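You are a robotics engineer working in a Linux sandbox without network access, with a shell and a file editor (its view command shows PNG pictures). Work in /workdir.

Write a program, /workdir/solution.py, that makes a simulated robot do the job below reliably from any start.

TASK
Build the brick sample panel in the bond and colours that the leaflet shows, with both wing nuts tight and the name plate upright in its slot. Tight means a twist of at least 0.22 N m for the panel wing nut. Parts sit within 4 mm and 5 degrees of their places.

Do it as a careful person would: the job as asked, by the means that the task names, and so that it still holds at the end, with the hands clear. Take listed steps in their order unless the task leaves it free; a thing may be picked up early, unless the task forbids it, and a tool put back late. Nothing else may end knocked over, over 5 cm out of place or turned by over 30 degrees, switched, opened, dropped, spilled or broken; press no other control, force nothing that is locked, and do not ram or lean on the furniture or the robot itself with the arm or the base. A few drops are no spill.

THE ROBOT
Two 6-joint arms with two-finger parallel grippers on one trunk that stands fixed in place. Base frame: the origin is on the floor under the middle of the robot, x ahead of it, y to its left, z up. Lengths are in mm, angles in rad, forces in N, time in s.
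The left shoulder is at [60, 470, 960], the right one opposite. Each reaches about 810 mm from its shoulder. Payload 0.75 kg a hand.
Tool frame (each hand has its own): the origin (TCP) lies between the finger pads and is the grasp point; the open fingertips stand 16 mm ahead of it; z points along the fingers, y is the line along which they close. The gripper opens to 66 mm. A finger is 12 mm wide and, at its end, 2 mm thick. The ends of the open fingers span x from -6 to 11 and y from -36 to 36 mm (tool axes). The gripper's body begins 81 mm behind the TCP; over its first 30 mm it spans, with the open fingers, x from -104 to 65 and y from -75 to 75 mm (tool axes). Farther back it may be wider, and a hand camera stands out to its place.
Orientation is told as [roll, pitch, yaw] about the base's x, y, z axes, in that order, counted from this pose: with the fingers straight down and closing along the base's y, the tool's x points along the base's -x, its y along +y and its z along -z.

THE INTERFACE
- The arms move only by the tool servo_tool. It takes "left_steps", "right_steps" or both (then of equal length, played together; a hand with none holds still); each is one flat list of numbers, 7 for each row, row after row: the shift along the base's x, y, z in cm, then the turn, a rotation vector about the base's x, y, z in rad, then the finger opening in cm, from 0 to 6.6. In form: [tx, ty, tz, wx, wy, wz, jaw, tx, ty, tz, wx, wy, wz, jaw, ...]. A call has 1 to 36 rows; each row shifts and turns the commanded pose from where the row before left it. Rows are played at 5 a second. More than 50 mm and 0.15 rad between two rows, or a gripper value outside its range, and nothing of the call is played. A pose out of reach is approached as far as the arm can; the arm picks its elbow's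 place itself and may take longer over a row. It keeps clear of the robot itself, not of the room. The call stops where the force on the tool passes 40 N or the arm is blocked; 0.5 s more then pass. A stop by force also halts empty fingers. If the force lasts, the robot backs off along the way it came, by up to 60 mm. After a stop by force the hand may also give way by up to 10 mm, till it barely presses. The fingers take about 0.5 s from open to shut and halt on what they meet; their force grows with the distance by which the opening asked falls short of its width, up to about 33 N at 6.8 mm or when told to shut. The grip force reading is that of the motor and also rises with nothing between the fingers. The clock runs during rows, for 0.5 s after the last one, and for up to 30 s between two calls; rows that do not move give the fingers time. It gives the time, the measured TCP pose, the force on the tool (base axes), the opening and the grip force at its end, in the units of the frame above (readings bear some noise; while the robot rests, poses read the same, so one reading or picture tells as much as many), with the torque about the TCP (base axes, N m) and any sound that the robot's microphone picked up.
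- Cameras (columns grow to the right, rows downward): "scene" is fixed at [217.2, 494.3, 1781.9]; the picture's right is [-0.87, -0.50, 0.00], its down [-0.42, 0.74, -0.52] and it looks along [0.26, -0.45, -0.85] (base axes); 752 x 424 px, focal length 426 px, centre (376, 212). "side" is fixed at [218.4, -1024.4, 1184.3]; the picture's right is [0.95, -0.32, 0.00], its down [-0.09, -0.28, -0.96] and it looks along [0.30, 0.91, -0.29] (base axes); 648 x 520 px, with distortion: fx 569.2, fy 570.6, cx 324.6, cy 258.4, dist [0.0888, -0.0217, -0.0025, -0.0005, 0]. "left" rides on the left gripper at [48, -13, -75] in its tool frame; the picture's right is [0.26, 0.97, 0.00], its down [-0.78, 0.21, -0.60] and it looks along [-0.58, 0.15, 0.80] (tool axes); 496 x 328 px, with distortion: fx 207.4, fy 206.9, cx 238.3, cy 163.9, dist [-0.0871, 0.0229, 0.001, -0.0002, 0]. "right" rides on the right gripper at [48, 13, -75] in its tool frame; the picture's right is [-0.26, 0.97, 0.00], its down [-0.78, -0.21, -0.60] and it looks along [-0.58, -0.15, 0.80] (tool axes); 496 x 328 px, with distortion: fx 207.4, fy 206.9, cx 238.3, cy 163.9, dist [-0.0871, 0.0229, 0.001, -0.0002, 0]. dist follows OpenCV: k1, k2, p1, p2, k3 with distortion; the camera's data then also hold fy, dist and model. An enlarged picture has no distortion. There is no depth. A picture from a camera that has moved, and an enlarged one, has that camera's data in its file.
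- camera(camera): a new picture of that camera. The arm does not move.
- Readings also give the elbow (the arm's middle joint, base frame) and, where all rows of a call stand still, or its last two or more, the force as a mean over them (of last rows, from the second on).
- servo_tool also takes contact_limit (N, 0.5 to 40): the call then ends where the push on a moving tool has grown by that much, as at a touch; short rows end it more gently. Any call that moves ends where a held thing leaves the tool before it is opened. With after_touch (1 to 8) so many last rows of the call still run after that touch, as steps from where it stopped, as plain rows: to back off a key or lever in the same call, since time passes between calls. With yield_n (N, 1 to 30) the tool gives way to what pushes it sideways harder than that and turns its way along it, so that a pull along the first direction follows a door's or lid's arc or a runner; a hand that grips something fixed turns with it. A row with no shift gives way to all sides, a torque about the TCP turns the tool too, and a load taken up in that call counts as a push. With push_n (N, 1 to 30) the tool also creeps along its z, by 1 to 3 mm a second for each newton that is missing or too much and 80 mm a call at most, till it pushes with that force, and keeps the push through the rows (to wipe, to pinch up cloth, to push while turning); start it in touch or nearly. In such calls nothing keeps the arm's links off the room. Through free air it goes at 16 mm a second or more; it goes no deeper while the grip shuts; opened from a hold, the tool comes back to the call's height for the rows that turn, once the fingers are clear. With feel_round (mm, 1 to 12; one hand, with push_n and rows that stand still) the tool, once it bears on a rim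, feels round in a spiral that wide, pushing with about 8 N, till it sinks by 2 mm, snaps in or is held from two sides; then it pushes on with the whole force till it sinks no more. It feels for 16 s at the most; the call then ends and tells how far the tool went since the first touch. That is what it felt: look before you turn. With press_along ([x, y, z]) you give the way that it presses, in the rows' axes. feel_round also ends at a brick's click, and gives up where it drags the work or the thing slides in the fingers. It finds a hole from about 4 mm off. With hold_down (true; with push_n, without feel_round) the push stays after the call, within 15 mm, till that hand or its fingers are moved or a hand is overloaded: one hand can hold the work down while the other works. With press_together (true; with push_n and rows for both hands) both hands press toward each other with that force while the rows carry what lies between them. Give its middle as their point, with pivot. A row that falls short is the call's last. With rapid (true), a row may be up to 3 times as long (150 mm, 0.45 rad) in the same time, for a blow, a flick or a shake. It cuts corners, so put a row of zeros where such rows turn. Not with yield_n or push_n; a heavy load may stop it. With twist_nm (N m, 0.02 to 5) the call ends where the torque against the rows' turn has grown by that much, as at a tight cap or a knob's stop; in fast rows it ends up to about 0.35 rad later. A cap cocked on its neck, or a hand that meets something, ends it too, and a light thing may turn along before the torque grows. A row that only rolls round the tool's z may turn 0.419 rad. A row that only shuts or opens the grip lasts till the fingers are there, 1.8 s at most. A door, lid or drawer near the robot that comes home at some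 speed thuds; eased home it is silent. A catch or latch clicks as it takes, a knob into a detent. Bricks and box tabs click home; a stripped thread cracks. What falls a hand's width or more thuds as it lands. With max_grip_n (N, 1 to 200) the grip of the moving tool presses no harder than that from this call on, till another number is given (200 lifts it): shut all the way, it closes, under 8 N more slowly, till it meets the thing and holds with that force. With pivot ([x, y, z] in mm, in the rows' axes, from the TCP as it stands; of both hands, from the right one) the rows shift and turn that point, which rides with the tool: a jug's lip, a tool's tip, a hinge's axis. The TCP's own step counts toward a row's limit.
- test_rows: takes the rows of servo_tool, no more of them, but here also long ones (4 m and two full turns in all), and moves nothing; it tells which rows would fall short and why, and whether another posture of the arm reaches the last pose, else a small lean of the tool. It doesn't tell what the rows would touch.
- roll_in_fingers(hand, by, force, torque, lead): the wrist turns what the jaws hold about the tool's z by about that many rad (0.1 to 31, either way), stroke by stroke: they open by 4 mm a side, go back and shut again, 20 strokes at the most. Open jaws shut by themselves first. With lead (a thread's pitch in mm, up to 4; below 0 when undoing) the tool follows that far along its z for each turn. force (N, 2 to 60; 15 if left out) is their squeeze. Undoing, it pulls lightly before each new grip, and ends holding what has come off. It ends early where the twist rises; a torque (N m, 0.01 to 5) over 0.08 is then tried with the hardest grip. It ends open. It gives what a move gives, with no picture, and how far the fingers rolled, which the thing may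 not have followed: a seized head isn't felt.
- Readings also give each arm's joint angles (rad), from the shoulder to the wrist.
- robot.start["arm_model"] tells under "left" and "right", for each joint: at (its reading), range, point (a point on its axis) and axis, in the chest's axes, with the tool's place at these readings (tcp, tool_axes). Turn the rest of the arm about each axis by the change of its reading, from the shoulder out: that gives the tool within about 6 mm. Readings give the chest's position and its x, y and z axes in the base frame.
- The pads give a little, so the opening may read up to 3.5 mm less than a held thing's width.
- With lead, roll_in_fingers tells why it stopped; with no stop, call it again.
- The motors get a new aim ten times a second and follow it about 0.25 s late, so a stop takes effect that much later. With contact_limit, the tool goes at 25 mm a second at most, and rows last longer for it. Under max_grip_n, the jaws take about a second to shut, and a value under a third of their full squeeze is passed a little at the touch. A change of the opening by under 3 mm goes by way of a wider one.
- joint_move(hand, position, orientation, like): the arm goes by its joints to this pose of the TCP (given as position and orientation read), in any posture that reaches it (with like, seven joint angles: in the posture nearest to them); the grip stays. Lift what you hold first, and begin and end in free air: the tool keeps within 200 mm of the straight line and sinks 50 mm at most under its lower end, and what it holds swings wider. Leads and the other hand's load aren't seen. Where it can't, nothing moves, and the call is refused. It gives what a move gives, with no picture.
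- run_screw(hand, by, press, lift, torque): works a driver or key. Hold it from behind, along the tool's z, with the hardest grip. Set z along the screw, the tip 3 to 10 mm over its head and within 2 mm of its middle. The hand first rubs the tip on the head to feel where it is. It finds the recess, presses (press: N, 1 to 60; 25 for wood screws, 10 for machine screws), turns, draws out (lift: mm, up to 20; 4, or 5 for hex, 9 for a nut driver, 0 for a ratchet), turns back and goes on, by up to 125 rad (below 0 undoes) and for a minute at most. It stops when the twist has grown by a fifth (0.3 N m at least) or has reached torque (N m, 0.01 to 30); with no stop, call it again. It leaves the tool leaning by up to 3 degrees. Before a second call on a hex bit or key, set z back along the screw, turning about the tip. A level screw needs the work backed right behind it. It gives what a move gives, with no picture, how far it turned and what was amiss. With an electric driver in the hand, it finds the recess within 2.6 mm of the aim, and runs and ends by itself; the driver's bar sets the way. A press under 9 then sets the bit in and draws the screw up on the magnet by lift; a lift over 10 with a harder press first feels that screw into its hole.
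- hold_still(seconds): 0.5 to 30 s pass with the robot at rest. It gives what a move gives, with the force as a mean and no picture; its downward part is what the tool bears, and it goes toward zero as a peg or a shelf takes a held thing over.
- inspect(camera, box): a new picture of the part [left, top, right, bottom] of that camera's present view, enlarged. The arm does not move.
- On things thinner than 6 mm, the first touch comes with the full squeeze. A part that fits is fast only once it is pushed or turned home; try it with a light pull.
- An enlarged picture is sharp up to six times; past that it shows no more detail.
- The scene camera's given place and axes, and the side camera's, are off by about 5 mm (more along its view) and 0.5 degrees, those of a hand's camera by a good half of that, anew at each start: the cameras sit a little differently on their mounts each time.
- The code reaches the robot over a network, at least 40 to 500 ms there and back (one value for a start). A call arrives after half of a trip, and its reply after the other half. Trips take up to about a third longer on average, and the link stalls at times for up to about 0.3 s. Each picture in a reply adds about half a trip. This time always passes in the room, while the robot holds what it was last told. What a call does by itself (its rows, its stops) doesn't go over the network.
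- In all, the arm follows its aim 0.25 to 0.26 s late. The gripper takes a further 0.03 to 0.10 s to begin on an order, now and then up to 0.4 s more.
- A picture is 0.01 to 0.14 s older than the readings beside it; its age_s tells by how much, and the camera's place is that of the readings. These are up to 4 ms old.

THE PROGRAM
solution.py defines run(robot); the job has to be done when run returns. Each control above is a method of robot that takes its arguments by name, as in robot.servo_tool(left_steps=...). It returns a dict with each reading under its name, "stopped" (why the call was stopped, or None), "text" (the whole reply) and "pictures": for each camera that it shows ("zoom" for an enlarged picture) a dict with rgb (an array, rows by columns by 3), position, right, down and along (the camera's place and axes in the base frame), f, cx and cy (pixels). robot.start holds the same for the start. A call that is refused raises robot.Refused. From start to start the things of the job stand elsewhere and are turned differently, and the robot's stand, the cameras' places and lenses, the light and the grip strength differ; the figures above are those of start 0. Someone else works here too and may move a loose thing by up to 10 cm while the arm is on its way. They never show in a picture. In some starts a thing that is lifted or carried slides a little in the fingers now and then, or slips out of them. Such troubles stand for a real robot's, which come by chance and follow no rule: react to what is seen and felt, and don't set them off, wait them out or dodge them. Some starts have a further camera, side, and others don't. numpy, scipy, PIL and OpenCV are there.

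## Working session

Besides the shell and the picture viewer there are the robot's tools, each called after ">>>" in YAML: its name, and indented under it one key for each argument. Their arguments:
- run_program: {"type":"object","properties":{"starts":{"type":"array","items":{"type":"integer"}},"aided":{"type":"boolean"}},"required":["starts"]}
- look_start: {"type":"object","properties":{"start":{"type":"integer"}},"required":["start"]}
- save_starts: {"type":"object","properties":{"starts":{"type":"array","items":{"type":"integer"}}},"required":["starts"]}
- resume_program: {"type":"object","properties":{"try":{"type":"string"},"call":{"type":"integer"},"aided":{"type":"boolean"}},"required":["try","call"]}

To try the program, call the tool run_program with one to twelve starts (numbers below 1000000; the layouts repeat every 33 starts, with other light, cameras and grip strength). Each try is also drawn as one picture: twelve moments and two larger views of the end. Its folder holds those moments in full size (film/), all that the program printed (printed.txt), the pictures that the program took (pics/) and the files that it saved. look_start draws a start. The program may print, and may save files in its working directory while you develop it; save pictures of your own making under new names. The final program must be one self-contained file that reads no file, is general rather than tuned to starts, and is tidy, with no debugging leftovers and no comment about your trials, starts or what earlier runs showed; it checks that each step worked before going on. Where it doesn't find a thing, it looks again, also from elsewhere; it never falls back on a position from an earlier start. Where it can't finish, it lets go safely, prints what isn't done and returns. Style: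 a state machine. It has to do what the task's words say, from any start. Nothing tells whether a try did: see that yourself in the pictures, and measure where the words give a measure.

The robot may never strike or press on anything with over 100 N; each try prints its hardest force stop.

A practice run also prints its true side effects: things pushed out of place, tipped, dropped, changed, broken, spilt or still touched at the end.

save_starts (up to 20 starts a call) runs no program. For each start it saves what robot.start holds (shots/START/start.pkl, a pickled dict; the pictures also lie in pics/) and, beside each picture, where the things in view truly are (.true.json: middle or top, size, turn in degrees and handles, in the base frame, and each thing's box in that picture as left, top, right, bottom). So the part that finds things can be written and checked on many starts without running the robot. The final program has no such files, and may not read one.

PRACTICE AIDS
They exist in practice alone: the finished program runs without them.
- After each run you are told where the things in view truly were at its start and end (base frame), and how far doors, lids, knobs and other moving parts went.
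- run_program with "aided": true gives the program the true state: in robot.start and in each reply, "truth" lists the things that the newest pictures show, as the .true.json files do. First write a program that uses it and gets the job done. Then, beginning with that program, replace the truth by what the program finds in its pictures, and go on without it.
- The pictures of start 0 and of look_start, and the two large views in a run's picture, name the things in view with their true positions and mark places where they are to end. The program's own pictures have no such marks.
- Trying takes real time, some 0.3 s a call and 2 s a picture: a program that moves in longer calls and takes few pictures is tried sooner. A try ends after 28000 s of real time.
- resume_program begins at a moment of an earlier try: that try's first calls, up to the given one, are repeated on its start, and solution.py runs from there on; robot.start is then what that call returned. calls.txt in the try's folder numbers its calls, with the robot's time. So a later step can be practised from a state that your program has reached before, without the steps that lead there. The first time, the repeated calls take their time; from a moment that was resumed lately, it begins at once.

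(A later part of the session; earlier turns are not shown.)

```bash
cd /workdir && cat src/30_vision.py src/40_world.py
```

```text
# Matching the models' edges to a picture
class View:
    """A picture with its lens. Normal coordinates are x / z and y / z in the camera's frame."""
    def __init__(self,picture):
        self.rgb=picture['rgb'].astype(np.float32); self.size=np.array(self.rgb.shape[1::-1])
        self.f=np.array([picture['f'],picture.get('fy',picture['f'])],float)
        self.centre=np.array([picture['cx'],picture['cy']],float)-0.5
        self.distortion=picture.get('dist')
        self.told=frame(axes(picture['along'],np.array(picture['down'])),picture['position'])
        self.low,self.high=(self.normal(np.array([[u,self.centre[1]],[self.centre[0],v]])).diagonal() for u,v in ((0,0),self.size))
    def pixel(self,n):
        if self.distortion is not None:
            k1,k2,p1,p2,k3=self.distortion[:5]; x,y=n[...,0],n[...,1]; r=x*x+y*y; gain=1+r*(k1+r*(k2+r*k3))
            n=np.stack([x*gain+2*p1*x*y+p2*(r+2*x*x),y*gain+p1*(r+2*y*y)+2*p2*x*y],-1)
        return n*self.f+self.centre
    def normal(self,pixels):
        n=(pixels-self.centre)/self.f
        for _ in range(0 if self.distortion is None else 12): n=n+(pixels-self.pixel(n))/self.f
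        return n
    def project(self,eye,points):
        X=(np.asarray(points,float)-eye[:3,3])@eye[:3,:3]
        return self.pixel(np.clip(X[...,:2]/np.maximum(X[...,2:],1e-3),-2,2))
    def rays(self,eye,pixels):
        n=self.normal(np.asarray(pixels,float)); return np.concatenate([n,np.ones(n.shape[:-1]+(1,))],-1)@eye[:3,:3].T
    def inside(self,pixels,margin=0): return ((pixels>=margin)&(pixels<=self.size-1-margin)).all(-1)
    def sample(self,pixels):
        count=pixels.size//2; grid=np.zeros((-(-max(count,1)//1024)*1024,2),np.float32); grid[:count]=pixels.reshape(-1,2)
        colours=cv2.remap(self.rgb,grid.reshape(-1,1024,2),None,cv2.INTER_LINEAR,borderMode=cv2.BORDER_REPLICATE)
        return colours.reshape(-1,3)[:count].reshape(pixels.shape[:-1]+(3,))

def cast(scene,origin,rays):
    """For each ray into a scene of (shape, pose) pairs: the depth, the paint and the number of what it hits first."""
    depth=np.full(len(rays),np.inf,np.float32); paint=np.full(len(rays),PAINT['unknown']); owner=np.full(len(rays),-1)
    rays=rays.astype(np.float32)
    for number,(shape,T) in enumerate(scene):
        start=((origin-T[:3,3])@T[:3,:3]).astype(np.float32); local=rays@T[:3,:3].astype(np.float32); local[local==0]=1e-9
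        t0,t1=(shape.low-start)/local,(shape.high-start)/local
        near_by=np.nonzero(np.maximum(np.minimum(t0,t1).max(1),0)<np.maximum(t0,t1).min(1))[0]
        if not len(near_by): continue
        planes=shape.planes.reshape(-1,4); slope=local[near_by]@planes[:,:3].T; slope[slope==0]=1e-9
        t=(-(planes[:,:3]@start+planes[:,3])/slope).reshape(len(near_by),-1,MOST_PLANES); slope=slope.reshape(t.shape)
        enter,leave=np.where(slope<0,t,-np.inf).max(2),np.where(slope>0,t,np.inf).min(2)
        enter[(enter>leave)|(enter<0)]=np.inf; first=enter.min(1); nearer=first<depth[near_by]; hit=near_by[nearer]
        depth[hit],paint[hit],owner[hit]=first[nearer],shape.paints[enter.argmin(1)[nearer]],number
    return depth,paint,owner

def edges_in_view(view,eye,scene,wanted):
    """The wanted things' edges that face the camera, cut to the picture: their table rows and their ends in the camera's frame."""
    table=[]
    for number in wanted:
        shape,T=scene[number]; E,R=shape.edges,T[:3,:3].T
        table.append(np.column_stack([apply(T,E[:,:3]),apply(T,E[:,3:6]),E[:,6:9]@R,E[:,9:12]@R,E[:,12:],np.full(len(E),number),np.arange(len(E))]))
    table=np.vstack(table); A,B,face1,face2,radius=table[:,:3],table[:,3:6],table[:,6:9],table[:,9:12],table[:,12]
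    to_eye=eye[:3,3]-A; across=unit(np.cross(B-A,to_eye)); ridge=unit(face1+face2)
    front1,front2,bar=(face1*to_eye).sum(1)>radius,(face2*to_eye).sum(1)>radius,(face1==face2).all(1)
    outline=across*np.where(bar,1,np.sign((across*ridge).sum(1)))[:,None]
    bulge=np.where((front1&front2&~bar)[:,None],ridge,outline)*radius[:,None]
    A,B=(A+bulge-eye[:3,3])@eye[:3,:3],(B+bulge-eye[:3,3])@eye[:3,:3]
    first,last=np.zeros(len(table)),np.ones(len(table))
    for wall in ([0,0,1,-15],[1,0,-view.low[0],0],[-1,0,view.high[0],0],[0,1,-view.low[1],0],[0,-1,view.high[1],0]):
        a,b=A@wall[:3]+wall[3],B@wall[:3]+wall[3]; t=a/np.where(a==b,1e-9,a-b)
        first=np.where(a<0,np.maximum(first,np.where(b<0,2,t)),first); last=np.where(b<0,np.minimum(last,t),last)
    keep=(front1|front2|bar)&(last>first)&(table[:,13]>0)
    return table[keep],(A+(B-A)*first[:,None])[keep],(A+(B-A)*last[:,None])[keep]

class Pieces:
    """Short visible pieces of the wanted things' edges, with the paints that the models have on their two sides."""
    def __init__(self,view,eye,scene,wanted,length=12):
        table,A,B=edges_in_view(view,eye,scene,wanted)
        a,b=A[:,:2]/A[:,2:],B[:,:2]/B[:,2:]; size=norm(b-a)*view.f[0]
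        count=np.where(size>1.5,np.maximum(1,np.round(size/length)),0).astype(int); e=np.repeat(np.arange(len(table)),count)
        along=(np.arange(len(e))-np.repeat(np.cumsum(count)-count,count)+0.5)/count[e]
        middle=a[e]+(b-a)[e]*along[:,None]; half=(b-a)[e]/count[e,None]*0.4; z=1/((1-along)/A[e,2]+along/B[e,2])
        across=unit(np.column_stack([-half[:,1],half[:,0]])); aside=2*across/view.f[0]
        probes=np.stack([middle-half,middle+half,middle-aside,middle+aside]).reshape(-1,2)
        depth,paint,owner=(found.reshape(4,-1) for found in cast(scene,eye[:3,3],np.column_stack([probes,np.ones(len(probes))])@eye[:3,:3].T))
        slack=2+np.abs(z*z*(1/B[e,2]-1/A[e,2]))/count[e]*0.5+0.01*z; foreign=owner[2:]!=table[e,16]
        sides=np.where(table[e,14:15]>=0,table[e,14:16],paint[2:].T).astype(int)
        keep=(depth[:2]>z-slack).all(0)&view.inside(view.pixel(middle),3)&~(sides==PAINT['black']).all(1)
        keep&=~(foreign&((paint[2:]==PAINT['black'])|(depth[2:]<0.9*z-slack-12))).any(0)
        self.view,self.eye,self.middle,self.half,self.across,self.sides=view,eye,middle[keep],half[keep],across[keep],sides[keep]
        self.depth,self.owner,self.edge=z[keep],table[e,16][keep].astype(int),table[e,17][keep].astype(int)
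        self.weight=(table[e,13]*np.minimum(1,size[e]/count[e]/length)**0.5)[keep]
        self.points=apply(eye,np.column_stack([self.middle,np.ones(len(self.depth))])*self.depth[:,None])
    def __len__(self): return len(self.depth)
    def response(self,centre=np.zeros(3)):
        """By how many pixels each piece moves across itself for a small shift and turn about centre."""
        push=np.column_stack([self.across,-(self.across*self.middle).sum(1)])*self.view.f[0]/self.depth[:,None]@self.eye[:3,:3].T
        return np.hstack([push,np.cross(self.points-centre,push)])
    def steps(self,reach,count):
        """The best fitting steps in colour across each piece: their offsets in pixels and their merits."""
        view=self.view; offsets=np.arange(-reach-4,reach+5)
        across=offsets[:,None,None]*self.across[:,None,None]/view.f[0]
        pixels=view.pixel(self.middle[:,None,None]+across+np.linspace(-1,1,5)[:,None]*self.half[:,None,None])
        profile=view.sample(pixels).mean(2); slope=gaussian_filter1d(profile,0.9,axis=1,order=1); level=gaussian_filter1d(profile,4,axis=1)+15
        light=(slope*unit(level)).sum(-1); strength=np.sqrt(light**2+9*norm(slope-light[...,None]*unit(level))**2)/norm(level)
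        shades=tints(np.log(profile+10)); seen=shades[:,6:-2]-shades[:,2:-6]
        expected=tints(LOG_COLOURS[self.sides[:,1]]-LOG_COLOURS[self.sides[:,0]])
        unknown=(self.sides==PAINT['unknown']).any(1)&(self.sides!=PAINT['black']).all(1)
        sure=np.where(unknown,0,np.clip(norm(expected)/0.25-0.3,0,1))[:,None]
        fit=sure*np.clip(1.1*(unit(seen)*unit(expected)[:,None]).sum(-1)+0.2,0.03,1)+(1-sure)*0.6
        a,b,c=strength[:,3:-5],strength[:,4:-4],strength[:,5:-3]
        peak=(b>a)&(b>=c)&view.inside(pixels[:,4:-4,2],1)
        merit=peak*fit*b*b/(b*b+0.03**2)*(0.7+0.3*np.minimum(b/0.15,1))
        at=offsets[4:-4]+np.clip(0.5*(a-c)/np.minimum(a-2*b+c,-1e-9),-0.5,0.5); best=np.argsort(-merit,axis=1)[:,:count]
        return np.take_along_axis(at,best,1),np.take_along_axis(merit,best,1)

def tints(log_colour):
    """A log colour as its brightness, which counts less, and two tints."""
    return np.stack([0.45*log_colour.mean(-1),log_colour[...,0]-log_colour[...,1],log_colour[...,1]-log_colour[...,2]],-1)
def matches(at,merit,moved=0.,width=0.9):
    """How well each piece lies on a step after it has moved."""
    return (merit*np.exp(-0.5*((at-np.asarray(moved)[...,None])/width)**2)).max(-1)
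def fit(J,at,merit,weight,prior,widths,starts=1):
    """The x, unit normal about prior, that moves the pieces by J x onto steps, and its information matrix."""
    size=J.shape[1]; X=np.zeros((1,size))
    if starts>1:
        random=np.random.default_rng(0)
        X=np.vstack([X,prior+random.standard_normal((60*starts,size))*random.uniform(0.3,1.3,(60*starts,1))])
        reach=int(np.abs(at).max())+3; some=random.random(len(J))<250/len(J)
        table=matches(at[some],merit[some],np.arange(-reach,reach+1.)[:,None],widths[0]); table=(table-table.mean(0))*weight[some]
        score=table[np.clip(np.rint(X@J[some].T).astype(int)+reach,0,2*reach),np.arange(some.sum())].sum(1)
        X=X[np.r_[0,np.argsort(-score)[:starts-1]]]
    for width in widths:
        miss=at-(X@J.T)[:,:,None]; share=merit*np.exp(-0.5*(miss/width)**2); total=share.sum(2)
        gain=weight/(total+0.12)/(width**2+0.3)/3
        information=(J.T*(total*gain)[:,None])@J+np.eye(size)
        X=X+np.linalg.solve(information,(((share*miss).sum(2)*gain)@J+prior-X)[...,None])[...,0]
    best=np.argmax(matches(at,merit,X@J.T,max(widths[-1],0.9))@weight-0.5*norm(X-prior)**2)
    return X[best],information[best]
def agreement(view,eye,scene,number,doubt):
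    """How much a picture's edges speak for one thing of a scene if it may move within its doubt, and its pose then."""
    T=scene[number][1]; pieces=Pieces(view,eye,scene,[number])
    if len(pieces)<4: return 0.,T
    J=pieces.response()@adjoint(T)*doubt; spread=np.percentile(norm(J),90); at,merit=pieces.steps(int(np.clip(2.5*spread+2,4,30)),5)
    x,_=fit(J,at,merit,pieces.weight,np.zeros(6),[2,1.5,1.2,0.9,0.8],6 if spread>1.5 else 1); move=x*doubt
    return (matches(at,merit,J@x)-0.22)@pieces.weight-0.25*x@x,T@frame(rotation(move[3:]),move[:3])
# What is known about the room
class Trouble(Exception):
    """A step did not work out."""

class Body:
    """A thing or a camera at an uncertain pose in its parent's frame, or in the base frame if it has no parent."""
    def __init__(self,world,kind,offset,doubt=None,parent=None):
        self.world,self.kind,self.offset,self.parent=world,kind,offset,parent
        self.slot=None if doubt is None else world.reserve(doubt); self.match=None
    @property
    def shape(self): return shape_of(self.kind)
    @property
    def local(self):
        if self.slot is None: return self.offset
        error=self.world.mean[self.slot]; return self.offset@frame(rotation(error[3:]),error[:3])
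    @property
    def pose(self): return self.local if self.parent is None else self.parent.pose@self.local
    def jacobian(self):
        J=np.zeros((6,len(self.world.mean))) if self.parent is None else self.parent.jacobian()
        if self.slot is not None: J[:,self.slot]=adjoint(self.pose)
        return J
    def put(self,pose,doubt,parent=None):
        """Takes the thing to be at this pose in the base frame, and to ride with parent from now on."""
        self.parent,self.offset=parent,pose if parent is None else inverse(parent.pose)@pose
        self.world.forget(self.slot,0,doubt)
    def loosen(self,doubt): self.world.forget(self.slot,1,doubt)

def doubt_of(shift,turn):
    """Standard deviations along and about a body's own axes, given in mm and degrees."""
    return np.r_[np.broadcast_to(shift,3),np.broadcast_to(turn,3)*DEG]
def lying(shift,turn): return doubt_of((shift,shift,0.15),(0.1,0.03,turn))

class World:
    """The robot's last readings and a Kalman filter over the errors of the arms, the cameras and the things."""
    def __init__(self,robot):
        self.robot,self.readings=robot,robot.start
        self.mean,self.cov,self.things=np.zeros(0),np.zeros((0,0)),[]
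        self.lenses={name:View(picture) for name,picture in robot.start['pictures'].items()}
        self.hands={name:Hand(self,name) for name in SIDE}
        self.cameras={name:self.hands[name].camera if name in SIDE else Body(self,'camera',lens.told,doubt_of((5,5,8),0.5)) for name,lens in self.lenses.items()}
    def call(self,control,**arguments):
        reply=getattr(self.robot,control)(**arguments)
        if 'left_position' in reply: self.readings=reply
        dbg.called(self,control,arguments,reply)
        return reply
    def reserve(self,doubt):
        slot=slice(len(self.mean),len(self.mean)+len(doubt))
        self.mean,self.cov=np.pad(self.mean,(0,len(doubt))),np.pad(self.cov,(0,len(doubt)))
        self.forget(slot,0,doubt)
        return slot
    def forget(self,slot,keep,doubt):
        self.mean[slot]*=keep; self.cov[slot]*=keep; self.cov[:,slot]*=keep; self.cov[slot,slot]+=np.diag(np.square(doubt))
    def add(self,kind,pose,doubt,parent=None):
        self.things.append(Body(self,kind,pose,doubt,parent)); return self.things[-1]
    def bodies(self): return self.things+[part for hand in self.hands.values() for part in hand.parts()]
    def scene(self): return [(body.shape,body.pose) for body in self.bodies()]
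    def picture(self,name,at=None,span=None):
        """A camera's picture; given a point and a span in mm, it is enlarged to about that much around the point."""
        lens,eye=self.lenses[name],self.cameras[name].pose
        zoom=1 if at is None else min(6,lens.size[1]*norm(at-eye[:3,3])/lens.f[1]/span)
        if zoom<1.2: return View(self.call('camera',camera=name)['pictures'][name])
        half=lens.size/zoom/2; middle=np.clip(lens.project(eye,at),half,lens.size-half)
        return View(self.call('inspect',camera=name,box=[int(v) for v in np.r_[middle-half,middle+half]])['pictures']['zoom'])
    def look(self,name,at=None,span=None):
        view=self.picture(name,at,span); self.learn(name,view); return view
    def learn(self,name,view,only=None):
        """Corrects the filter by a picture and notes in each thing's match how well it lies on the picture's edges."""
        camera,bodies=self.cameras[name],self.bodies()
        for hand in self.hands.values(): hand.drift()
        for thing in self.things:
            if thing.slot is not None: thing.loosen(doubt_of(0.05,0.01))
        wanted=[i for i,body in enumerate(bodies) if (body in only if only else not body.kind.startswith('finger') or body.parent.free())]
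        start,root=self.mean.copy(),np.linalg.cholesky(self.cov+1e-13*np.eye(len(self.mean))); x=np.zeros(len(start))
        quality,information=0.,None
        for widths in (None,[2,1.5,1.2,1,0.8],[1.2,0.9,0.7,0.7]):
            pieces=Pieces(view,camera.pose,self.scene(),wanted)
            if len(pieces)<6: break
            response,J,eye=pieces.response(),np.zeros((len(pieces),len(x))),camera.jacobian()
            for i in set(pieces.owner): J[pieces.owner==i]=response[pieces.owner==i]@((bodies[i].jacobian()-eye)@root)
            if widths is None:
                spread=np.percentile(norm(J),90); at,merit=pieces.steps(int(np.clip(2.5*spread+3,6,50)),8)
                main=np.linalg.svd(J,full_matrices=False)[2][:18]
                step=fit(J@main.T,at,merit,pieces.weight,np.zeros(len(main)),[2.5,2.5,2,2,1.6,1.3,1],20 if spread>2.5 else 4)[0]@main
            else:
                at,merit=pieces.steps(6,3); step,information=fit(J,at,merit,pieces.weight,-x,widths)
            x=x+step; self.mean=start+root@x; match=matches(at,merit,J@step); quality=np.average(match,weights=pieces.weight)
        for thing in self.things: thing.match=None
        if information is None or quality<0.25: self.mean=start
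        else:
            self.cov=root@np.linalg.solve(information,root.T); self.cov=(self.cov+self.cov.T)/2
            for i in set(pieces.owner):
                own=pieces.owner==i
                if own.sum()>=6: bodies[i].match=np.average(match[own],weights=pieces.weight[own])
        dbg.learnt(self,name,view,start,quality,len(pieces),norm(x))
        return quality
    def locate(self,thing,poses,doubt,views):
        """Takes a thing to be near that one of the poses which the pictures, given by their cameras' names, bear out best."""
        number,scene,scores=self.things.index(thing),self.scene(),[]
        for pose in poses:
            scene[number]=thing.shape,pose
            scores.append(sum(agreement(view,self.cameras[name].pose,scene,number,doubt)[0] for name,view in views.items()))
        thing.put(poses[np.argmax(scores)],doubt,thing.parent); dbg.say('locate',thing.kind,np.array(scores))
        seen=[]
        for name,view in views.items(): self.learn(name,view); seen.append(thing.match or 0)
        thing.match=max(seen)
    def obstacles(self,hand,ignore=()):
        """The planes of all solids that a hand must keep clear of."""
        planes=[]
        for thing in self.things:
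            if thing.parent is not hand and thing not in ignore: planes.append(thing.shape.bounds@inverse(thing.pose))
        return np.vstack(planes).astype(np.float32)
```

```bash
cd /workdir && cat src/50_hand.py src/60_moves.py
```

```text
# An arm with its gripper
ARM_DOUBT=DEG*np.r_[1.1,0.7,0.9,2.5,1.6,3.5,0.03,0.08,0.3,0.4,0.4,0.25,0.25,0.25]
POSTURE_DOUBT=DEG*np.array([0.07,0.09,0.11,0.2,0.2,0.25])
OPEN=66.
DROOP=np.array([0,0.0029,0.0011,0.01,0.008,0.008])
SAG=np.array([0,0.006,0.005,0.025,0.012,0.02])
STICKING=np.array([0.0021,0.002,0.0015,0.0025,0.004,0.002])
STICKING_PER_NM=np.array([0,0.0018,0.0013,0.005,0.002,0])
JOINT_MARGIN=np.array([0,0.03,0.09,0.1,0.1,0.1])
LEVERS,TURN_COSTS=np.array([700,700,500,250,280,200]),np.array([600,600,450,270,270,250])
LIMBS=np.vstack([np.linspace([1,0,0],[0,1,0],5)[2:],np.linspace([0,1,0],[0,0,1],9)[1:]])
def room_between(balls,others):
    """The least distance between two sets of balls."""
    squares=(balls[:,:3]**2).sum(1)[:,None]+(others[:,:3]**2).sum(1)-2*balls[:,:3]@others[:,:3].T
    return (np.sqrt(np.abs(squares))-balls[:,3:]-others[:,3]).min()

class Hand:
    """Moves are given as true tool poses; the joints' errors and their friction are allowed for here."""
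    def __init__(self,world,name):
        self.world,self.name,self.side=world,name,SIDE[name]
        self.stand=Body(world,'stand',np.eye(4),doubt_of(1,0.08)); self.stand.offset=frame(p=shoulder(self.side))
        self.slot=world.reserve(np.r_[ARM_DOUBT,POSTURE_DOUBT])
        self.camera=Body(world,'camera',camera_mount(self.side),doubt_of(2.7,0.28),self)
        self.fingers=[Body(world,'finger '+sign,np.eye(4),None,self) for sign in '-+']; self.body=Body(world,'gripper',np.eye(4),None,self)
        self.load,self.jaw,self.aim,self.seen_at=0.,OPEN,self.q,self.q
        self.lag=np.tile([0.,1.,1.,1.],(6,1)); self.lag_cov=np.tile(np.diag([0.002,0.2,0.3,0.2])**2,(6,1,1)); self.known=None
    def reading(self,key): return self.world.readings[self.name+'_'+key]
    @property
    def q(self): return np.delete(np.array(self.reading('joint angles'),float),2)
    @property
    def wrist(self): return 1 if self.reading('joint angles')[5]>0 else -1
    @property
    def gap(self): return self.reading('finger_gap')
    @property
    def held(self): return next((thing for thing in self.world.things if thing.parent is self),None)
    def free(self): return self.held is None and abs(self.gap-self.jaw)<1
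    def error_terms(self,q):
        """The joints' errors are offsets, give under load, play and a part that changes with the posture."""
        torque=gravity(self.side,q,self.load)
        return np.hstack([np.eye(6),np.diag(torque-[0,7.5,3.8,0,0,0])[:,1:],np.diag(np.tanh(torque/0.05))[:,3:],np.eye(6)])
    def pose_at(self,q):
        return self.stand.pose@shifted(chain(self.side,q+self.error_terms(q)@self.world.mean[self.slot])[0],-shoulder(self.side))
    @property
    def pose(self):
        key=(self.world.readings['time'],self.load,self.world.mean[self.stand.slot.start:self.slot.stop].tobytes())
        if self.known is None or self.known[0]!=key: self.known=key,self.pose_at(self.q)
        return self.known[1]
    def jacobian(self):
        terms=self.error_terms(self.q); _,directions,points=chain(self.side,self.q+terms@self.world.mean[self.slot])
        J=self.stand.jacobian(); J[:,self.slot]=np.hstack([np.cross(points,directions),directions]).T@terms
        return J
    def drift(self):
        """Lets the part of the errors that changes with the posture fade after a move."""
        moved=np.abs(self.q-self.seen_at).max(); keep=np.exp(-moved/0.3); self.seen_at=self.q
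        self.world.forget(slice(self.slot.stop-6,self.slot.stop),keep,np.sqrt(POSTURE_DOUBT**2*(1-keep**2)+(0.04*DEG)**2*(moved>0)))
    def parts(self):
        for finger,k in zip(self.fingers,(-1,1)): finger.offset=frame(p=k*self.gap/2*EY)
        points=chain(self.side,self.q)[2]
        limbs=[Body(self.world,'limb',frame(axes(b-a,np.cross(b-a,EZ)+1e-6*EY),a)) for a,b in (points[1:3],points[2:4])]
        return self.fingers+[self.body]+limbs
    def joints_for(self,T):
        """The joint readings at which the tool is truly at T, or None if it cannot get there."""
        nominal=shifted(inverse(self.stand.pose)@T,shoulder(self.side)); exact=joint_angles(self.side,nominal,self.wrist)
        if np.isnan(exact).any(): return None
        q=exact-self.error_terms(exact)@self.world.mean[self.slot]; q=exact-self.error_terms(q)@self.world.mean[self.slot]
        return q if self.allows(q) else None
    def allows(self,q,margin=0): return (q>JOINT_LOW[self.wrist]+margin).all() and (q<JOINT_HIGH[self.wrist]-margin).all()
    def filling(self,gap=None,bare=False):
        """A function from the joint readings to balls (x, y, z, radius) that fill the arm and, unless bare, what it holds."""
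        held=None if bare else self.held; gap=self.gap if held is not None else self.jaw if gap is None else gap
        own=[self.body.shape.balls]+[finger.shape.balls+[0,k*gap/2,0,0] for finger,k in zip(self.fingers,(-1,1))]
        if held is not None: own.append(np.column_stack([apply(held.local,held.shape.balls[:,:3]),held.shape.balls[:,3]]))
        own=np.vstack(own); radii=np.r_[own[:,3],np.full(len(LIMBS),35)]; errors=self.error_terms(self.q)@self.world.mean[self.slot]
        def balls(q):
            T,_,points=chain(self.side,q+errors)
            return np.column_stack([np.vstack([apply(T,own[:,:3]),LIMBS@points[1:4]]),radii]).astype(np.float32)
        return balls
    def clearance(self,gap=None,ignore=(),alone=False):
        """A function from the joint readings to the room around the arm; alone leaves out the other arm and what is held."""
        planes,balls=self.world.obstacles(self,ignore),self.filling(gap,alone); other=self.other.filling()(self.other.q)
        normals,offsets=planes[:,:,:3].transpose(1,0,2).reshape(-1,3),planes[:,:,3].T.reshape(-1,1)
        def room(q):
            own=balls(q); outside=(normals@own[:,:3].T+offsets).reshape(MOST_PLANES,-1,len(own)).max(0)
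            return min((outside-own[:,3]).min(),np.inf if alone else room_between(own,other))
        return room
    def room_at(self,poses,gap,ignore=(),margin=1.):
        """The least room around the bare arm at these tool poses; -inf if one is not well within reach."""
        qs=[]
        for T in poses:
            q=self.joints_for(T)
            if q is None or not self.allows(q,margin*JOINT_MARGIN) or qs and np.abs(q-qs[-1]).max()>2: return -np.inf
            qs.append(q)
        return min(map(self.clearance(gap,ignore,True),qs))
    @property
    def other(self): return self.world.hands['right' if self.side>0 else 'left']
    def lag_terms(self,q):
        """What makes a joint trail its aim: an offset, the arm's weight, the load and the friction."""
        own,loaded=gravity(self.side,q,0),gravity(self.side,q,self.load)
        return np.column_stack([np.ones(6),-DROOP*own,-SAG*(loaded-own),STICKING+STICKING_PER_NM*np.abs(loaded)])
    def friction(self,q):
        """How far each joint's aim must lead it: a part that holds the weight and a part for the direction."""
        terms=self.lag_terms(q)*self.lag; return terms[:,:3].sum(1),terms[:,3]
    def aims(self,qs):
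        """The aims that take the joints through these readings against their friction, and the joints' last directions."""
        aims,last,direction=[],self.q,None
        for q in qs:
            hold,stick=self.friction(q)
            if direction is None: direction=np.clip((self.aim-last-hold)/stick,-0.5,0.5)
            moving=np.abs(q-last)>0.0012; direction=np.where(moving,np.sign(q-last),direction)
            if not aims: aims.append(last+hold+0.8*direction*stick)
            last=np.where(moving,q,last); aims.append(last+hold+direction*stick)
        return aims,direction
    def rows(self,aims,jaws):
        rows,A=[],chain(self.side,self.aim)[0]
        for aim,jaw in zip(aims,jaws):
            B=chain(self.side,aim)[0]; d=difference(A,B); count=int(max(1,np.ceil(norm(d[:3])/49.5),np.ceil(norm(d[3:])/0.149))); A=B
            rows+=[[float(v) for v in np.r_[d[:3]/10/count,d[3:]/count,np.clip(jaw,0,OPEN)/10]]]*count
        return rows
    def send(self,aims,jaws,**options):
        """Plays aims; returns why the robot stopped or fell short, or None."""
        rows=self.rows(aims,jaws); self.aim,self.jaw=aims[-1],jaws[-1]
        for first in range(0,len(rows),36):
            reply=self.world.call('servo_tool',**{self.name+'_steps':sum(rows[first:first+36],[])},**options)
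            why=reply['stopped'] or next((key for key in reply if 'out of reach' in key),None)
            if why:
                self.aim=self.q; return why
        return None
    def play(self,qs,jaw=None,touch=False,**options):
        """Takes the joints through these readings; unless the tool is to touch something, the result teaches the friction."""
        start=self.q; aims,direction=self.aims(qs); jaws=np.broadcast_to(self.jaw if jaw is None else jaw,len(qs))
        why=self.send(aims,np.r_[self.jaw if np.ndim(jaw) else jaws[0],jaws],**options)
        dbg.played(self,start,qs,direction,touch,why)
        if not why and not touch: self.learn_friction(start,direction)
        return why
    def learn_friction(self,start,direction):
        terms=self.lag_terms(self.q); terms[:,3]*=direction; miss=self.aim-self.q-(terms*self.lag).sum(1)
        self.lag_cov+=np.diag([0.0004+0.001*min(1,np.abs(self.q-start).max()),0.005,0.01,0.01])**2
        for j in np.nonzero(np.abs(direction)==1)[0]:
            if abs(self.q[j]-start[j])>0.001 or miss[j]*direction[j]>0:
                P=self.lag_cov[j]; gain=P@terms[j]/(terms[j]@P@terms[j]+0.002**2)
                self.lag[j]+=gain*np.clip(miss[j],-0.012,0.012); self.lag_cov[j]=P-np.outer(gain,terms[j]@P)
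    def path(self,poses,step=30,turn=0.12):
        """Joint readings along straight lines through these poses."""
        qs,A=[self.q],self.pose
        for B in poses:
            for T in between(A,B,step,turn):
                q=self.joints_for(T)
                if q is None or np.abs(q-qs[-1]).max()>1.5: raise Trouble(f'the {self.name} hand cannot reach a pose')
                qs+=list(np.linspace(qs[-1],q,int(np.abs(q-qs[-1]).max()/0.2)+2)[1:])
            A=B
        return qs[1:]
    def move(self,*poses,step=30,turn=0.12,**options): return self.play(self.path(poses,step,turn),**options)
    def sweep(self,corners,step):
        """Rows along straight lines in joint space, with a soft start and end."""
        marks=[0.]
        for a,b in zip(corners,corners[1:]):
            shift,turn=2*norm(difference(chain(self.side,0.75*a+0.25*b)[0],chain(self.side,0.25*a+0.75*b)[0]).reshape(2,3))
            marks.append(marks[-1]+max(np.abs(b-a).max()/0.17,shift/step,turn/0.135,1e-3))
        t=np.cumsum(np.r_[0.5,np.ones(int(marks[-1])),0.5]); t*=marks[-1]/t[-1]
        return list(np.column_stack([np.interp(t,marks,angles) for angles in np.array(corners).T]))
    def waypoints(self,start,goal):
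        """Postures beside both ends, and then along the direct way with the tool raised, drawn back or moved toward its home."""
        for q,x,y,z,size in itertools.product((start,goal),(-1,0),(-1,0,1),(0,1),(45,120)):
            if x or y or z: yield self.joints_for(shifted(self.pose_at(q),size*np.array([x,y,z])))
        random=np.random.default_rng(1)
        while True:
            T=self.pose_at(start+(goal-start)*np.clip(random.uniform(-0.4,1.4),0,1)); size=25+330*random.random()**2
            shift=random.uniform([-0.9,-0.6,-0.2],[0.3,0.6,1])*size+random.choice([0,0,random.random()])*(home(self)-T)[:3,3]
            yield self.joints_for(shifted(T,shift) if random.random()<0.85 else back(T,size))
    def route(self,goal,gap=None,ignore=()):
        """The corners of a short clear way to these joint readings, or None. Near its ends it may be as tight as they are."""
        room=self.clearance(gap,ignore); ends=[(chain(self.side,q)[0][:3,3],room(q)) for q in (self.q,goal)]
        def spare(q):
            here=chain(self.side,q)[0][:3,3]
            return room(q)-min(22,*(tight-2+0.15*math.dist(here,tip) for tip,tight in ends))
        def clear(a,b):
            length,unseen=np.abs(b-a)@LEVERS,[(0.,1.)]
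            for low,high in unseen:
                if (high-low)*length>10:
                    middle=(low+high)/2; left=spare(a+(b-a)*middle); sure=(left+2)/length
                    if left<0: return False
                    unseen+=[(low,middle-sure),(middle+sure,high)]
            return True
        if clear(self.q,goal): return [self.q,goal]
        nodes,checked,waypoints=[self.q,goal],{(0,1):False},self.waypoints(self.q,goal)
        for count in (60,200):
            nodes+=[q for q in itertools.islice(waypoints,count) if q is not None and spare(q)>0]
            costs=cdist(nodes*TURN_COSTS[None],nodes*TURN_COSTS[None])+60
            for leg in (leg for leg in checked if not checked[leg]): costs[leg]=costs[leg[::-1]]=0
            for _ in range(5*count):
                before,way=dijkstra(costs,indices=1,return_predecessors=True)[1],[0]
                if before[0]<0: break
                while way[-1]!=1: way.append(before[way[-1]])
                for leg in zip(way,way[1:]):
                    if leg not in checked: checked[leg]=clear(nodes[leg[0]],nodes[leg[1]])
                    if not checked[leg]:
                        costs[leg]=costs[leg[::-1]]=0; break
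                else: return [nodes[number] for number in way]
        return None
    def travel(self,T,jaw=None,step=45,ignore=()):
        """Goes to a pose by a clear way; if there is none, the other hand, unless it holds something, goes home first."""
        goal=self.joints_for(T)
        if goal is None: raise Trouble(f'the {self.name} hand cannot reach a pose')
        corners=self.route(goal,jaw,ignore)
        if corners is None and self.other.held is None and not at_home(self.other):
            self.other.follow(self.other.route(self.other.joints_for(home(self.other))),None,step); corners=self.route(goal,jaw,ignore)
        self.follow(corners,jaw,step)
    def follow(self,corners,jaw,step):
        if corners is None: raise Trouble(f'the {self.name} hand finds no clear way')
        why=self.play(self.sweep(corners,step),jaw)
        if why: raise Trouble(why)
    def settle(self,target,points=((0,0,0),),tolerance=1.,tries=4):
        """Corrects the tool till these points of its frame lie within tolerance of where the target pose has them."""
        for _ in range(tries):
            if (np.abs(apply(self.pose,points)-apply(target,points))<=tolerance).all(): return True
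            self.move(target)
        return (np.abs(apply(self.pose,points)-apply(target,points))<=tolerance).all()
    def grip(self,jaw,rows=1,**options): return self.send([self.aim]*rows,[jaw]*rows,**options)
    def rest(self):
        """Puts the aims where they press on nothing."""
        return self.send([self.q+self.friction(self.q)[0]],[self.jaw])
    def take_over(self):
        """Makes the robot's commanded pose known, by a joint move to where the tool is."""
        self.aim=self.q; T=chain(self.side,self.aim)[0]; angles=Rotation.from_matrix(T[:3,:3]@DOWN).as_euler('xyz')
        self.world.call('joint_move',hand=self.name,position=T[:3,3].tolist(),orientation=angles.tolist(),like=self.reading('joint angles'))
# Poses and looks that the skills share
def pointing(azimuth,lean,roll=0.):
    """The tool's axes when it leans from straight down toward an azimuth; without roll it closes level, its camera below."""
    return rz(azimuth)@ry(-lean)@DOWN@rz(roll)
def tool_with(R,local,point):
    """The tool pose with axes R that has this point of the tool's frame at a point of the base frame."""
    return frame(R,point-R@np.array(local,float))
def back(T,distance): return T@frame(p=-distance*EZ)
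FINGERTIP=np.array([(TIP_X0+TIP_X1)/2,0,TIP_Z])
def shows(hand,T,points):
    """How badly a shut hand at tool pose T sees these points: the share that is hidden or near the picture's rim."""
    lens,eye=hand.world.lenses[hand.name],T@hand.camera.local
    around=(np.reshape(points,(-1,1,3))+np.vstack([10*np.eye(3),-10*np.eye(3)])).reshape(-1,3); rays=around-eye[:3,3]
    scene=[(finger.shape,T) for finger in hand.fingers]+[(body.shape,body.pose) for body in hand.world.things]
    hidden=cast(scene,eye[:3,3],rays)[0]<1-40/norm(rays)
    return np.mean(hidden|~lens.inside(lens.project(eye,around),20))
def viewpoint(hand,points,wish,keep_off):
    """A clear tool pose with the camera near the place wish and with a free view of these points."""
    random,options,rated,room=np.random.default_rng(2),[],[],hand.clearance(0)
    for _ in range(600):
        eye=wish+random.normal(0,random.uniform(5,60),3); sight=unit(np.reshape(points,(-1,3)).mean(0)-eye)
        R=pointing(np.arctan2(sight[1],sight[0])+random.normal(0,0.5),np.arccos(-sight[2])+random.normal(0,0.5),random.normal(0,0.5)+random.choice([0,1.57,-1.57]))
        T=tool_with(R,hand.camera.local[:3,3],eye)
        q=hand.joints_for(T) if (R@hand.camera.local[:3,2])@sight>0.8 else None
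        if q is not None: options.append((norm(eye-wish)/50+0.5*np.abs(q-hand.q).max()+2*max(0,0.35-q[4]),len(options),T,q))
    for cost,_,T,q in sorted(options):
        if rated and cost>min(rated)[0]: break
        cost+=6*shows(hand,T,points)
        if (not rated or cost<min(rated)[0]) and room(q)>25 and not in_the_way(hand,keep_off,q): rated.append((cost,len(rated),T))
    if not rated: raise Trouble(f'the {hand.name} hand finds no place to look from')
    return min(rated)[2]
def middle_of(thing): return apply(thing.pose,(thing.shape.low+thing.shape.high)/2)
def home(hand): return frame(pointing(-0.5*hand.side,0.3,-hand.side*np.pi/2+0.5*hand.side),[330,350*hand.side,1030])
def at_home(hand): return norm(hand.pose[:3,3]-home(hand)[:3,3])<20
def in_the_way(hand,postures,q=None):
    own=hand.filling()(hand.q if q is None else q)
    return any(room_between(own,balls)<30 for balls in postures)
def room_needed(hand,poses): return [hand.filling()(q) for q in map(hand.joints_for,poses) if q is not None]
def make_room(hand,poses):
    """Sends the other hand home if it is near these poses."""
    if in_the_way(hand.other,room_needed(hand,poses)): hand.other.travel(home(hand.other))
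def watch(hand,points,wish,keep_off):
    """Brings a hand's camera near the place wish, with a free view of these points, unless it is as good as there."""
    if norm(hand.camera.pose[:3,3]-wish)>100 or hand.jaw or shows(hand,hand.pose,points)>0.15 or in_the_way(hand,keep_off):
        hand.travel(viewpoint(hand,points,wish,keep_off),0)
```

```bash
cd /workdir && cat src/65_handling.py src/70_slips.py
```

```text
# Picking things up, putting them down and passing them on. A grip is the tool's pose in the thing's frame.
LIFT=70.
MASS={'full':0.42,'half':0.21,'rail':0.25,'plate':0.03,'nut':0.03}
def family(thing): return thing.kind.split()[0]
def top_grip(height,depth,tilt,camera_side,along=0.):
    """A grip that closes across a thing from above, tilted along it."""
    return tool_with(rx(tilt)@rz(-camera_side*np.pi/2)@DOWN,FINGERTIP,np.array([0,along,height-depth]))
def closing_axis(grip): return int(np.argmax(np.abs(grip[:3,1])))
def width_in(thing,grip): return (thing.shape.high-thing.shape.low)[closing_axis(grip)]
def skew_of(grip): return np.arccos(min(1,np.abs(grip[:3,1]).max()))
def pad_cover(thing,grip):
    """The least and the greatest y, in the tool's frame, of what lies of a thing between the pads."""
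    grid=np.meshgrid(*(np.linspace(a,b,int((b-a)/1.5)+2) for a,b in zip(thing.shape.low,thing.shape.high)),sparse=True)
    x,y,z=(sum(row[axis]*grid[axis] for axis in range(3))+row[3] for row in inverse(grip)[:3])
    covered=y[(z<TIP_Z+2)&(np.abs(x-FINGERTIP[0])<7.4+0.17*(TIP_Z-z))]
    return (covered.min(),covered.max()) if len(covered) else (0.,0.)
def jaw_for(thing,grip):
    if skew_of(grip)<4*DEG: return min(OPEN,width_in(thing,grip)+14)
    return min(OPEN,2*np.abs(pad_cover(thing,grip)).max()+8)
def pad_doubt(grip,shift,turn):
    """The doubt of a held thing that may have slid along the pads and turned on them by so much."""
    across=np.arange(3)==closing_axis(grip)
    return doubt_of(np.where(across,0.3,shift),np.where(across,turn,0.7))
def shut_on(hand,thing,grip):
    """Shuts the fingers on a thing, which rides with the hand from now on; the pads square it up as far as friction lets them."""
    hand.grip(0); dbg.state(hand,'shut')
    width,skew=width_in(thing,grip),skew_of(grip)
    if not 0.85*width-2<hand.gap<(width+20*np.sin(skew))/np.cos(skew)+2.5: raise Trouble(f'the {thing.kind} is not between the fingers')
    local=inverse(hand.pose)@thing.pose; normal=local[:3,closing_axis(grip)]*np.sign(local[1,closing_axis(grip)])
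    turn=unit(np.cross(normal,EY))*np.arccos(min(1,normal[1])); poses=[]
    for part in np.linspace(1,0,1 if skew<4*DEG else 2+int(skew/(8*DEG))):
        held=turned(local,rotation(part*turn),FINGERTIP-8*EZ-np.sign(normal[1])*skew*10*EY)
        poses.append(shifted(held,-np.mean(pad_cover(thing,inverse(held)))*EY))
    thing.put(hand.pose@poses[0],pad_doubt(grip,1.2,1.2),hand); hand.load=MASS[family(thing)]
    return poses
def let_go(hand,pose,doubt,parent=None):
    hand.held.put(pose,doubt,parent); hand.load=0.
def room_to_pick(hand,thing,pose,grip,lift=LIFT):
    T=pose@grip; return hand.room_at([T,back(T,30),back(T,60),shifted(T,lift*EZ)],jaw_for(thing,grip),[thing])
def rated_grips(hand,thing,pose,grips):
    """Those of the grips in which a thing can be picked up from a pose, with their costs; the best first."""
    rooms=[room_to_pick(hand,thing,pose,grip) for grip in grips]
    return sorted([(0.5*rank-min(room,2),grip) for rank,(room,grip) in enumerate(zip(rooms,grips)) if room>-4],key=lambda rated:rated[0])
def skew_grip(hand,thing):
    """For a thing that is too far or too hemmed in for a square grip: the least skew one that hooks its far top edge, or None."""
    high,mass=thing.shape.high,MASS[family(thing)]; aside=min(high[1]-6,15/mass)
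    def grip_of(v,camera_side):
        tilt,tip,twist,along=v; R=rz(twist)@ry(-tip)@top_grip(0,0,tilt,camera_side)[:3,:3]
        grip=tool_with(R,FINGERTIP-(8+max(0,high[2]/8-10*tip))*EZ,high*[1,0,1]+along*EY)
        return grip@frame(p=np.mean(pad_cover(thing,grip))*EY)
    def cost(v,camera_side):
        grip=grip_of(v,camera_side); T=thing.pose@grip; beyond=norm(back(T,WRIST_TO_TCP)[:3,3]-shoulder(hand.side))-592
        room=hand.room_at([T,back(T,35)],jaw_for(thing,grip),[thing],0.3) if beyond<8 else -np.inf
        return 0.1*np.arccos(abs(grip[0,1]))/DEG+0.05*mass*abs(v[3])+0.1*abs(v[0])+0.2*max(0,beyond)-np.clip(room,-30,4)
    limits=[(-1.1,1.1),(0,0.95),(-0.5,0.5),(-aside,aside)]
    found=[(differential_evolution(cost,limits,(side,),maxiter=22,popsize=9,seed=1,polish=False),side) for side in (1,-1)]
    best,side=min(found,key=lambda result:result[0].fun); dbg.say('skew',best.x*[57,57,57,1],side,best.fun)
    return grip_of(best.x,side) if best.fun<8 else None
def pick(hand,thing,grip):
    world=hand.world
    def target(distance=0): return back(thing.pose@grip,distance)
    make_room(hand,[target(),target(80)]); dbg.say('pick',thing.kind,hand.name,thing.pose[:3,3],'z',grip[:3,2],'skew',skew_of(grip)/DEG)
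    hand.travel(target(60),jaw_for(thing,grip)); confirm(hand,thing); dbg.true(thing,'seen')
    hand.move(target(30),step=25); world.look(hand.name); hand.settle(target(30),tolerance=1.2)
    hand.move(target(),step=15); hand.settle(target(),tolerance=1.5,tries=1); dbg.say('miss',difference(target(),hand.pose)[:3])
    poses=shut_on(hand,thing,grip); hand.move(lifted(hand),step=20)
    if len(poses)>1:
        views={hand.name:world.picture(hand.name),'scene':world.picture('scene',middle_of(thing),2*thing.shape.high[1]+80)}
        world.locate(thing,[hand.pose@pose for pose in poses],doubt_of(2,4),views); dbg.true(thing,'skew held'); dbg.say('skew',skew_of(inverse(thing.local))/DEG,thing.match)
def lifted(hand):
    """The tool's pose straight above, or a little nearer where the arm would be stretched too far."""
    toward=unit((shoulder(hand.side)-hand.pose[:3,3])*[1,1,0])
    poses=[shifted(hand.pose,LIFT*EZ+nearer*toward) for nearer in range(0,30,3)]
    return next((T for T in poses if (q:=hand.joints_for(T)) is not None and hand.allows(q,JOINT_MARGIN/2)),poses[-1])
def confirm(hand,thing): hand.world.look(hand.name)
def free_spots(hand,thing):
    """Poses in which a thing would stand on the table clear of all others, those between the arms first."""
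    world=hand.world; planes=world.obstacles(hand,[thing,world.table]); balls=thing.shape.balls
    for x,y in sorted(itertools.product(range(340,560,10),range(-420,421,20)),key=lambda spot:np.hypot(spot[0]-400,spot[1])):
        outside=(planes[:,:,:3]@(balls[:,:3]+[x,y,TABLE_Z]).T+planes[:,:,3:]).max(1)
        if (outside-balls[:,3]).min()>14: yield place(x,y,TABLE_Z)
def can_put(hand,thing,grip,spot):
    return hand.room_at([spot@grip,back(spot@grip,50),shifted(spot@grip,40*EZ)],jaw_for(thing,grip),[thing])>-2
def put_down(hand,spot):
    world,thing=hand.world,hand.held
    def at(height): return shifted(spot,height*EZ)@inverse(thing.local)
    make_room(hand,[at(0),at(80)]); hand.travel(at(25)); thing.loosen(pad_doubt(inverse(thing.local),2,2))
    world.look(hand.name); world.look('scene',spot[:3,3],1.2*thing.shape.high[1]*2+100); dbg.true(thing,'to put')
    hand.settle(at(12),tolerance=1.5,tries=2); hand.move(at(2),at(-2.5),step=6,touch=True)
    jaw=jaw_for(thing,inverse(thing.local)); let_go(hand,place(*thing.pose[:2,3],TABLE_Z,yaw_of(thing.pose)),lying(2,1))
    hand.grip(jaw); hand.move(back(hand.pose,50),step=20,touch=True); world.look(hand.name); dbg.true(thing,'put')
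def set_aside(hand,suits):
    """Puts the held thing down on a free spot, if it can be on one that suits."""
    thing=hand.held; spots=[spot for spot in itertools.islice(free_spots(hand,thing),80) if can_put(hand,thing,inverse(thing.local),spot)]
    if not spots: raise Trouble(f'there is no place to put the {thing.kind} down')
    put_down(hand,next(filter(suits,spots),spots[0]))
def fetch(hand,things,grips,any_grips):
    """Gets one of the things into a hand in one of the grips. If none lies right for that, one is first set down where it does."""
    for _ in range(3):
        ways=[(*rated,thing) for thing in things for rated in rated_grips(hand,thing,thing.pose,grips)]
        if ways:
            _,grip,thing=min(ways,key=lambda way:way[0])
            return pick(hand,thing,grip)
        giver,thing,grip=way_to_bring(hand.world,things,any_grips); pick(giver,thing,grip)
        set_aside(giver,lambda spot:rated_grips(hand,thing,spot,grips))
        if giver is not hand: giver.travel(home(giver))
    raise Trouble(f'no {things[0].kind} comes within reach of the {hand.name} hand')
def way_to_bring(world,things,any_grips):
    """A hand, one of the things and a grip with which it can be brought to a free spot between the arms."""
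    pairs=sorted(itertools.product(world.hands.values(),things),key=lambda pair:norm(pair[1].pose[:3,3]-shoulder(pair[0].side)))
    for hand,thing in pairs:
        spots=list(itertools.islice(free_spots(hand,thing),3))
        for _,grip in rated_grips(hand,thing,thing.pose,any_grips(hand)):
            if any(can_put(hand,thing,grip,spot) for spot in spots): return hand,thing,grip
    for hand,thing in pairs[:2]:
        grip=skew_grip(hand,thing)
        if grip is not None: return hand,thing,grip
    raise Trouble(f'no {things[0].kind} can be reached')
def hand_over(giver,spot,grip):
    """The giver shows what it holds at the pose spot, and the other hand takes it in this grip."""
    world,taker,thing=giver.world,giver.other,giver.held; given=inverse(thing.local)
    def target(distance=0): return back(thing.pose@grip,distance)
    jaw=jaw_for(thing,grip)+12; taker.travel(back(spot@grip,110),jaw); giver.travel(spot@given); taker.move(target(70)); thing.loosen(pad_doubt(given,2,1.5))
    world.look(giver.name); world.look(taker.name); world.look('scene',middle_of(thing),2*thing.shape.high[1]+60); dbg.true(thing,'shown')
    taker.move(target(35)); world.look(taker.name); taker.settle(target(35),tolerance=1.2)
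    taker.move(target(),step=15); taker.settle(target(),tolerance=1.5,tries=2); dbg.say('miss',difference(target(),taker.pose)[:3]); world.look(giver.name)
    shut_on(taker,thing,grip); giver.load=0.; thing.loosen(doubt_of(0.5,1.2))
    giver.grip(jaw_for(thing,given)+5); giver.move(back(giver.pose,60),step=20); world.look(giver.name); world.look(taker.name); dbg.true(thing,'taken')
# Laying a slip. The panel is too far away to set one down upright: it lands leaning, with its near lower edge
# against the near lip, and the near finger then stands it up.
SLIP_DEPTH,SLIP_JAW,RAISING_JAW,HOVER=15.,34.,28.,66.
def leaning(seat,lean,x,y=0.,z=0.):
    """A slip's pose when it leans toward the robot and has its near lower edge at x, y, z from its seat."""
    return seat@frame(ry(-lean),(x,y,z))@frame(p=SLIP_THICK/2*EX)
def raising(seat,grip,lean,more):
    """Tool poses and openings with which the near fingertip stands a leaning slip up, while the tool leans more."""
    corner=np.array([TIP_X0 if grip[2,0]>0 else TIP_X1,0,TIP_Z]); _,y,z=apply(grip,corner); poses=[]
    parts=np.array([0,0.1,0.25,0.45,0.65,0.85,1]); jaws=np.interp(parts,[0,0.45],[SLIP_THICK+1,RAISING_JAW])
    for part,jaw in zip(parts,jaws):
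        R=(leaning(seat,lean+more*part,0)@grip)[:3,:3]; height=z+(SLIP_HEIGHT-12-z)*part
        point=apply(leaning(seat,lean*(1-part)+2*DEG*part,-10.5),[-SLIP_THICK/2,y,height])
        poses.append(tool_with(R,corner-np.sign(grip[0,1])*jaw/2*EY,point))
    return poses,jaws
def way_to_lay(hand,seat,grip):
    """The least lean at which a slip in this grip can be landed, the lean for coming in, and the tool's further lean."""
    def clear(lean,heights): return hand.room_at([leaning(seat,lean,-9,0,z)@grip for z in heights],SLIP_THICK+4)>5
    def stands(lean,more):
        steps,_=raising(seat,grip,lean,more)
        return hand.room_at([steps[3],steps[-1],back(steps[-1],35)],SLIP_JAW)>4
    for lean in np.arange(12,47,2)*DEG:
        if clear(lean,(0,20)):
            high=next((lean+extra for extra in np.arange(0,25,3)*DEG if clear(lean+extra,[HOVER]) and clear(lean+extra/2,[HOVER*0.65])),None)
            more=next((more for more in np.arange(0,17,4)*DEG if stands(lean,more)),None)
            if high is not None and more is not None: return lean,high,more
    return None
def slip_grips(hand,most=70):
    return [top_grip(SLIP_HEIGHT,SLIP_DEPTH,-hand.side*tilt,-hand.side*camera_side) for tilt in np.arange(0,most+1,10)*DEG for camera_side in (1,-1)]
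def grips_to_lay(hand,seat):
    """Grips in which a slip can be laid on its seat, the best first, and the least lean that they need."""
    rated=[]
    for number,grip in enumerate(slip_grips(hand,50)):
        way=way_to_lay(hand,seat,grip)
        if way: rated.append((np.dot(way,[1,0.2,0.2])+0.12*abs(grip[1,2])+4*DEG*(number%2),number,way[0],grip))
    return [grip for *_,grip in sorted(rated)],min([lean for _,_,lean,_ in rated],default=np.inf)
def seat_view(hand,slip,middle,keep_off):
    """Brings the other hand's camera before a seat."""
    watch(hand.other,middle+[[0,y,z] for y in (slip.shape.low[1],0,slip.shape.high[1]) for z in (0,60)],middle+[-190,-170*hand.side,150],keep_off)
def lay(hand,seat,toward,aside):
    """Lays the held slip: it comes down aside by so much from its seat and then slides along toward +y or -y."""
    world,slip=hand.world,hand.held
    def plan():
        way=way_to_lay(hand,seat(),inverse(slip.local))
        if way is None: raise Trouble(f'the {slip.kind} slip cannot be laid in this grip')
        return way
    def at(x,y,z): return leaning(seat(),np.interp(z,[20,HOVER],[lean,high]),x,toward*y,z)@inverse(slip.local)
    def look():
        world.look(hand.other.name,middle,1.2*FULL); world.look(hand.name)
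    def edge(): return apply(inverse(seat())@slip.pose,[[-SLIP_THICK/2,slip.shape.low[1],0],[-SLIP_THICK/2,slip.shape.high[1],0]])
    lean,high,more=plan(); middle=apply(seat(),[-15,0,40])
    seat_view(hand,slip,middle,room_needed(hand,[at(-6,0,z) for z in (0,72,140)]))
    hand.travel(at(-8,-max(aside,3),HOVER+4)); slip.loosen(pad_doubt(inverse(slip.local),2,1.5)); look(); dbg.true(slip,'hover')
    lean,high,more=plan(); dbg.say('lean',lean/DEG,high/DEG,more/DEG)
    hand.settle(at(-8,-max(aside,1),HOVER),tolerance=1.2,tries=2)
    hand.move(at(-8,-aside,HOVER-2),at(-8,-aside,20),at(-8,-aside,9),step=15,touch=True); look(); dbg.true(slip,'low'); dbg.say('edge',edge())
    hand.move(at(-8,3,7),at(-8,3,0),at(-9,2,-3),at(-11,2,-4),step=4,touch=True); dbg.state(hand,'landed')
    steps,_=raising(seat(),inverse(slip.local),lean,more); let_go(hand,seat(),doubt_of((2,1.5,1),(0.3,6,0.4)),world.base)
    here=hand.pose; ahead=shifted(here,2*here[:3,1]*np.sign(here[0,1]))
    hand.play([hand.joints_for(T) for T in (here,here,ahead,ahead)],[0,24,24,24],touch=True)
    hand.play([hand.joints_for(T) for T in steps[2:]],[RAISING_JAW+1]*5,touch=True)
    hand.move(back(hand.pose,35),step=15,jaw=SLIP_JAW); look(); dbg.true(slip,'stood'); dbg.say('rel',difference(seat(),slip.pose)*[1,1,1,57,57,57],slip.match)
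```

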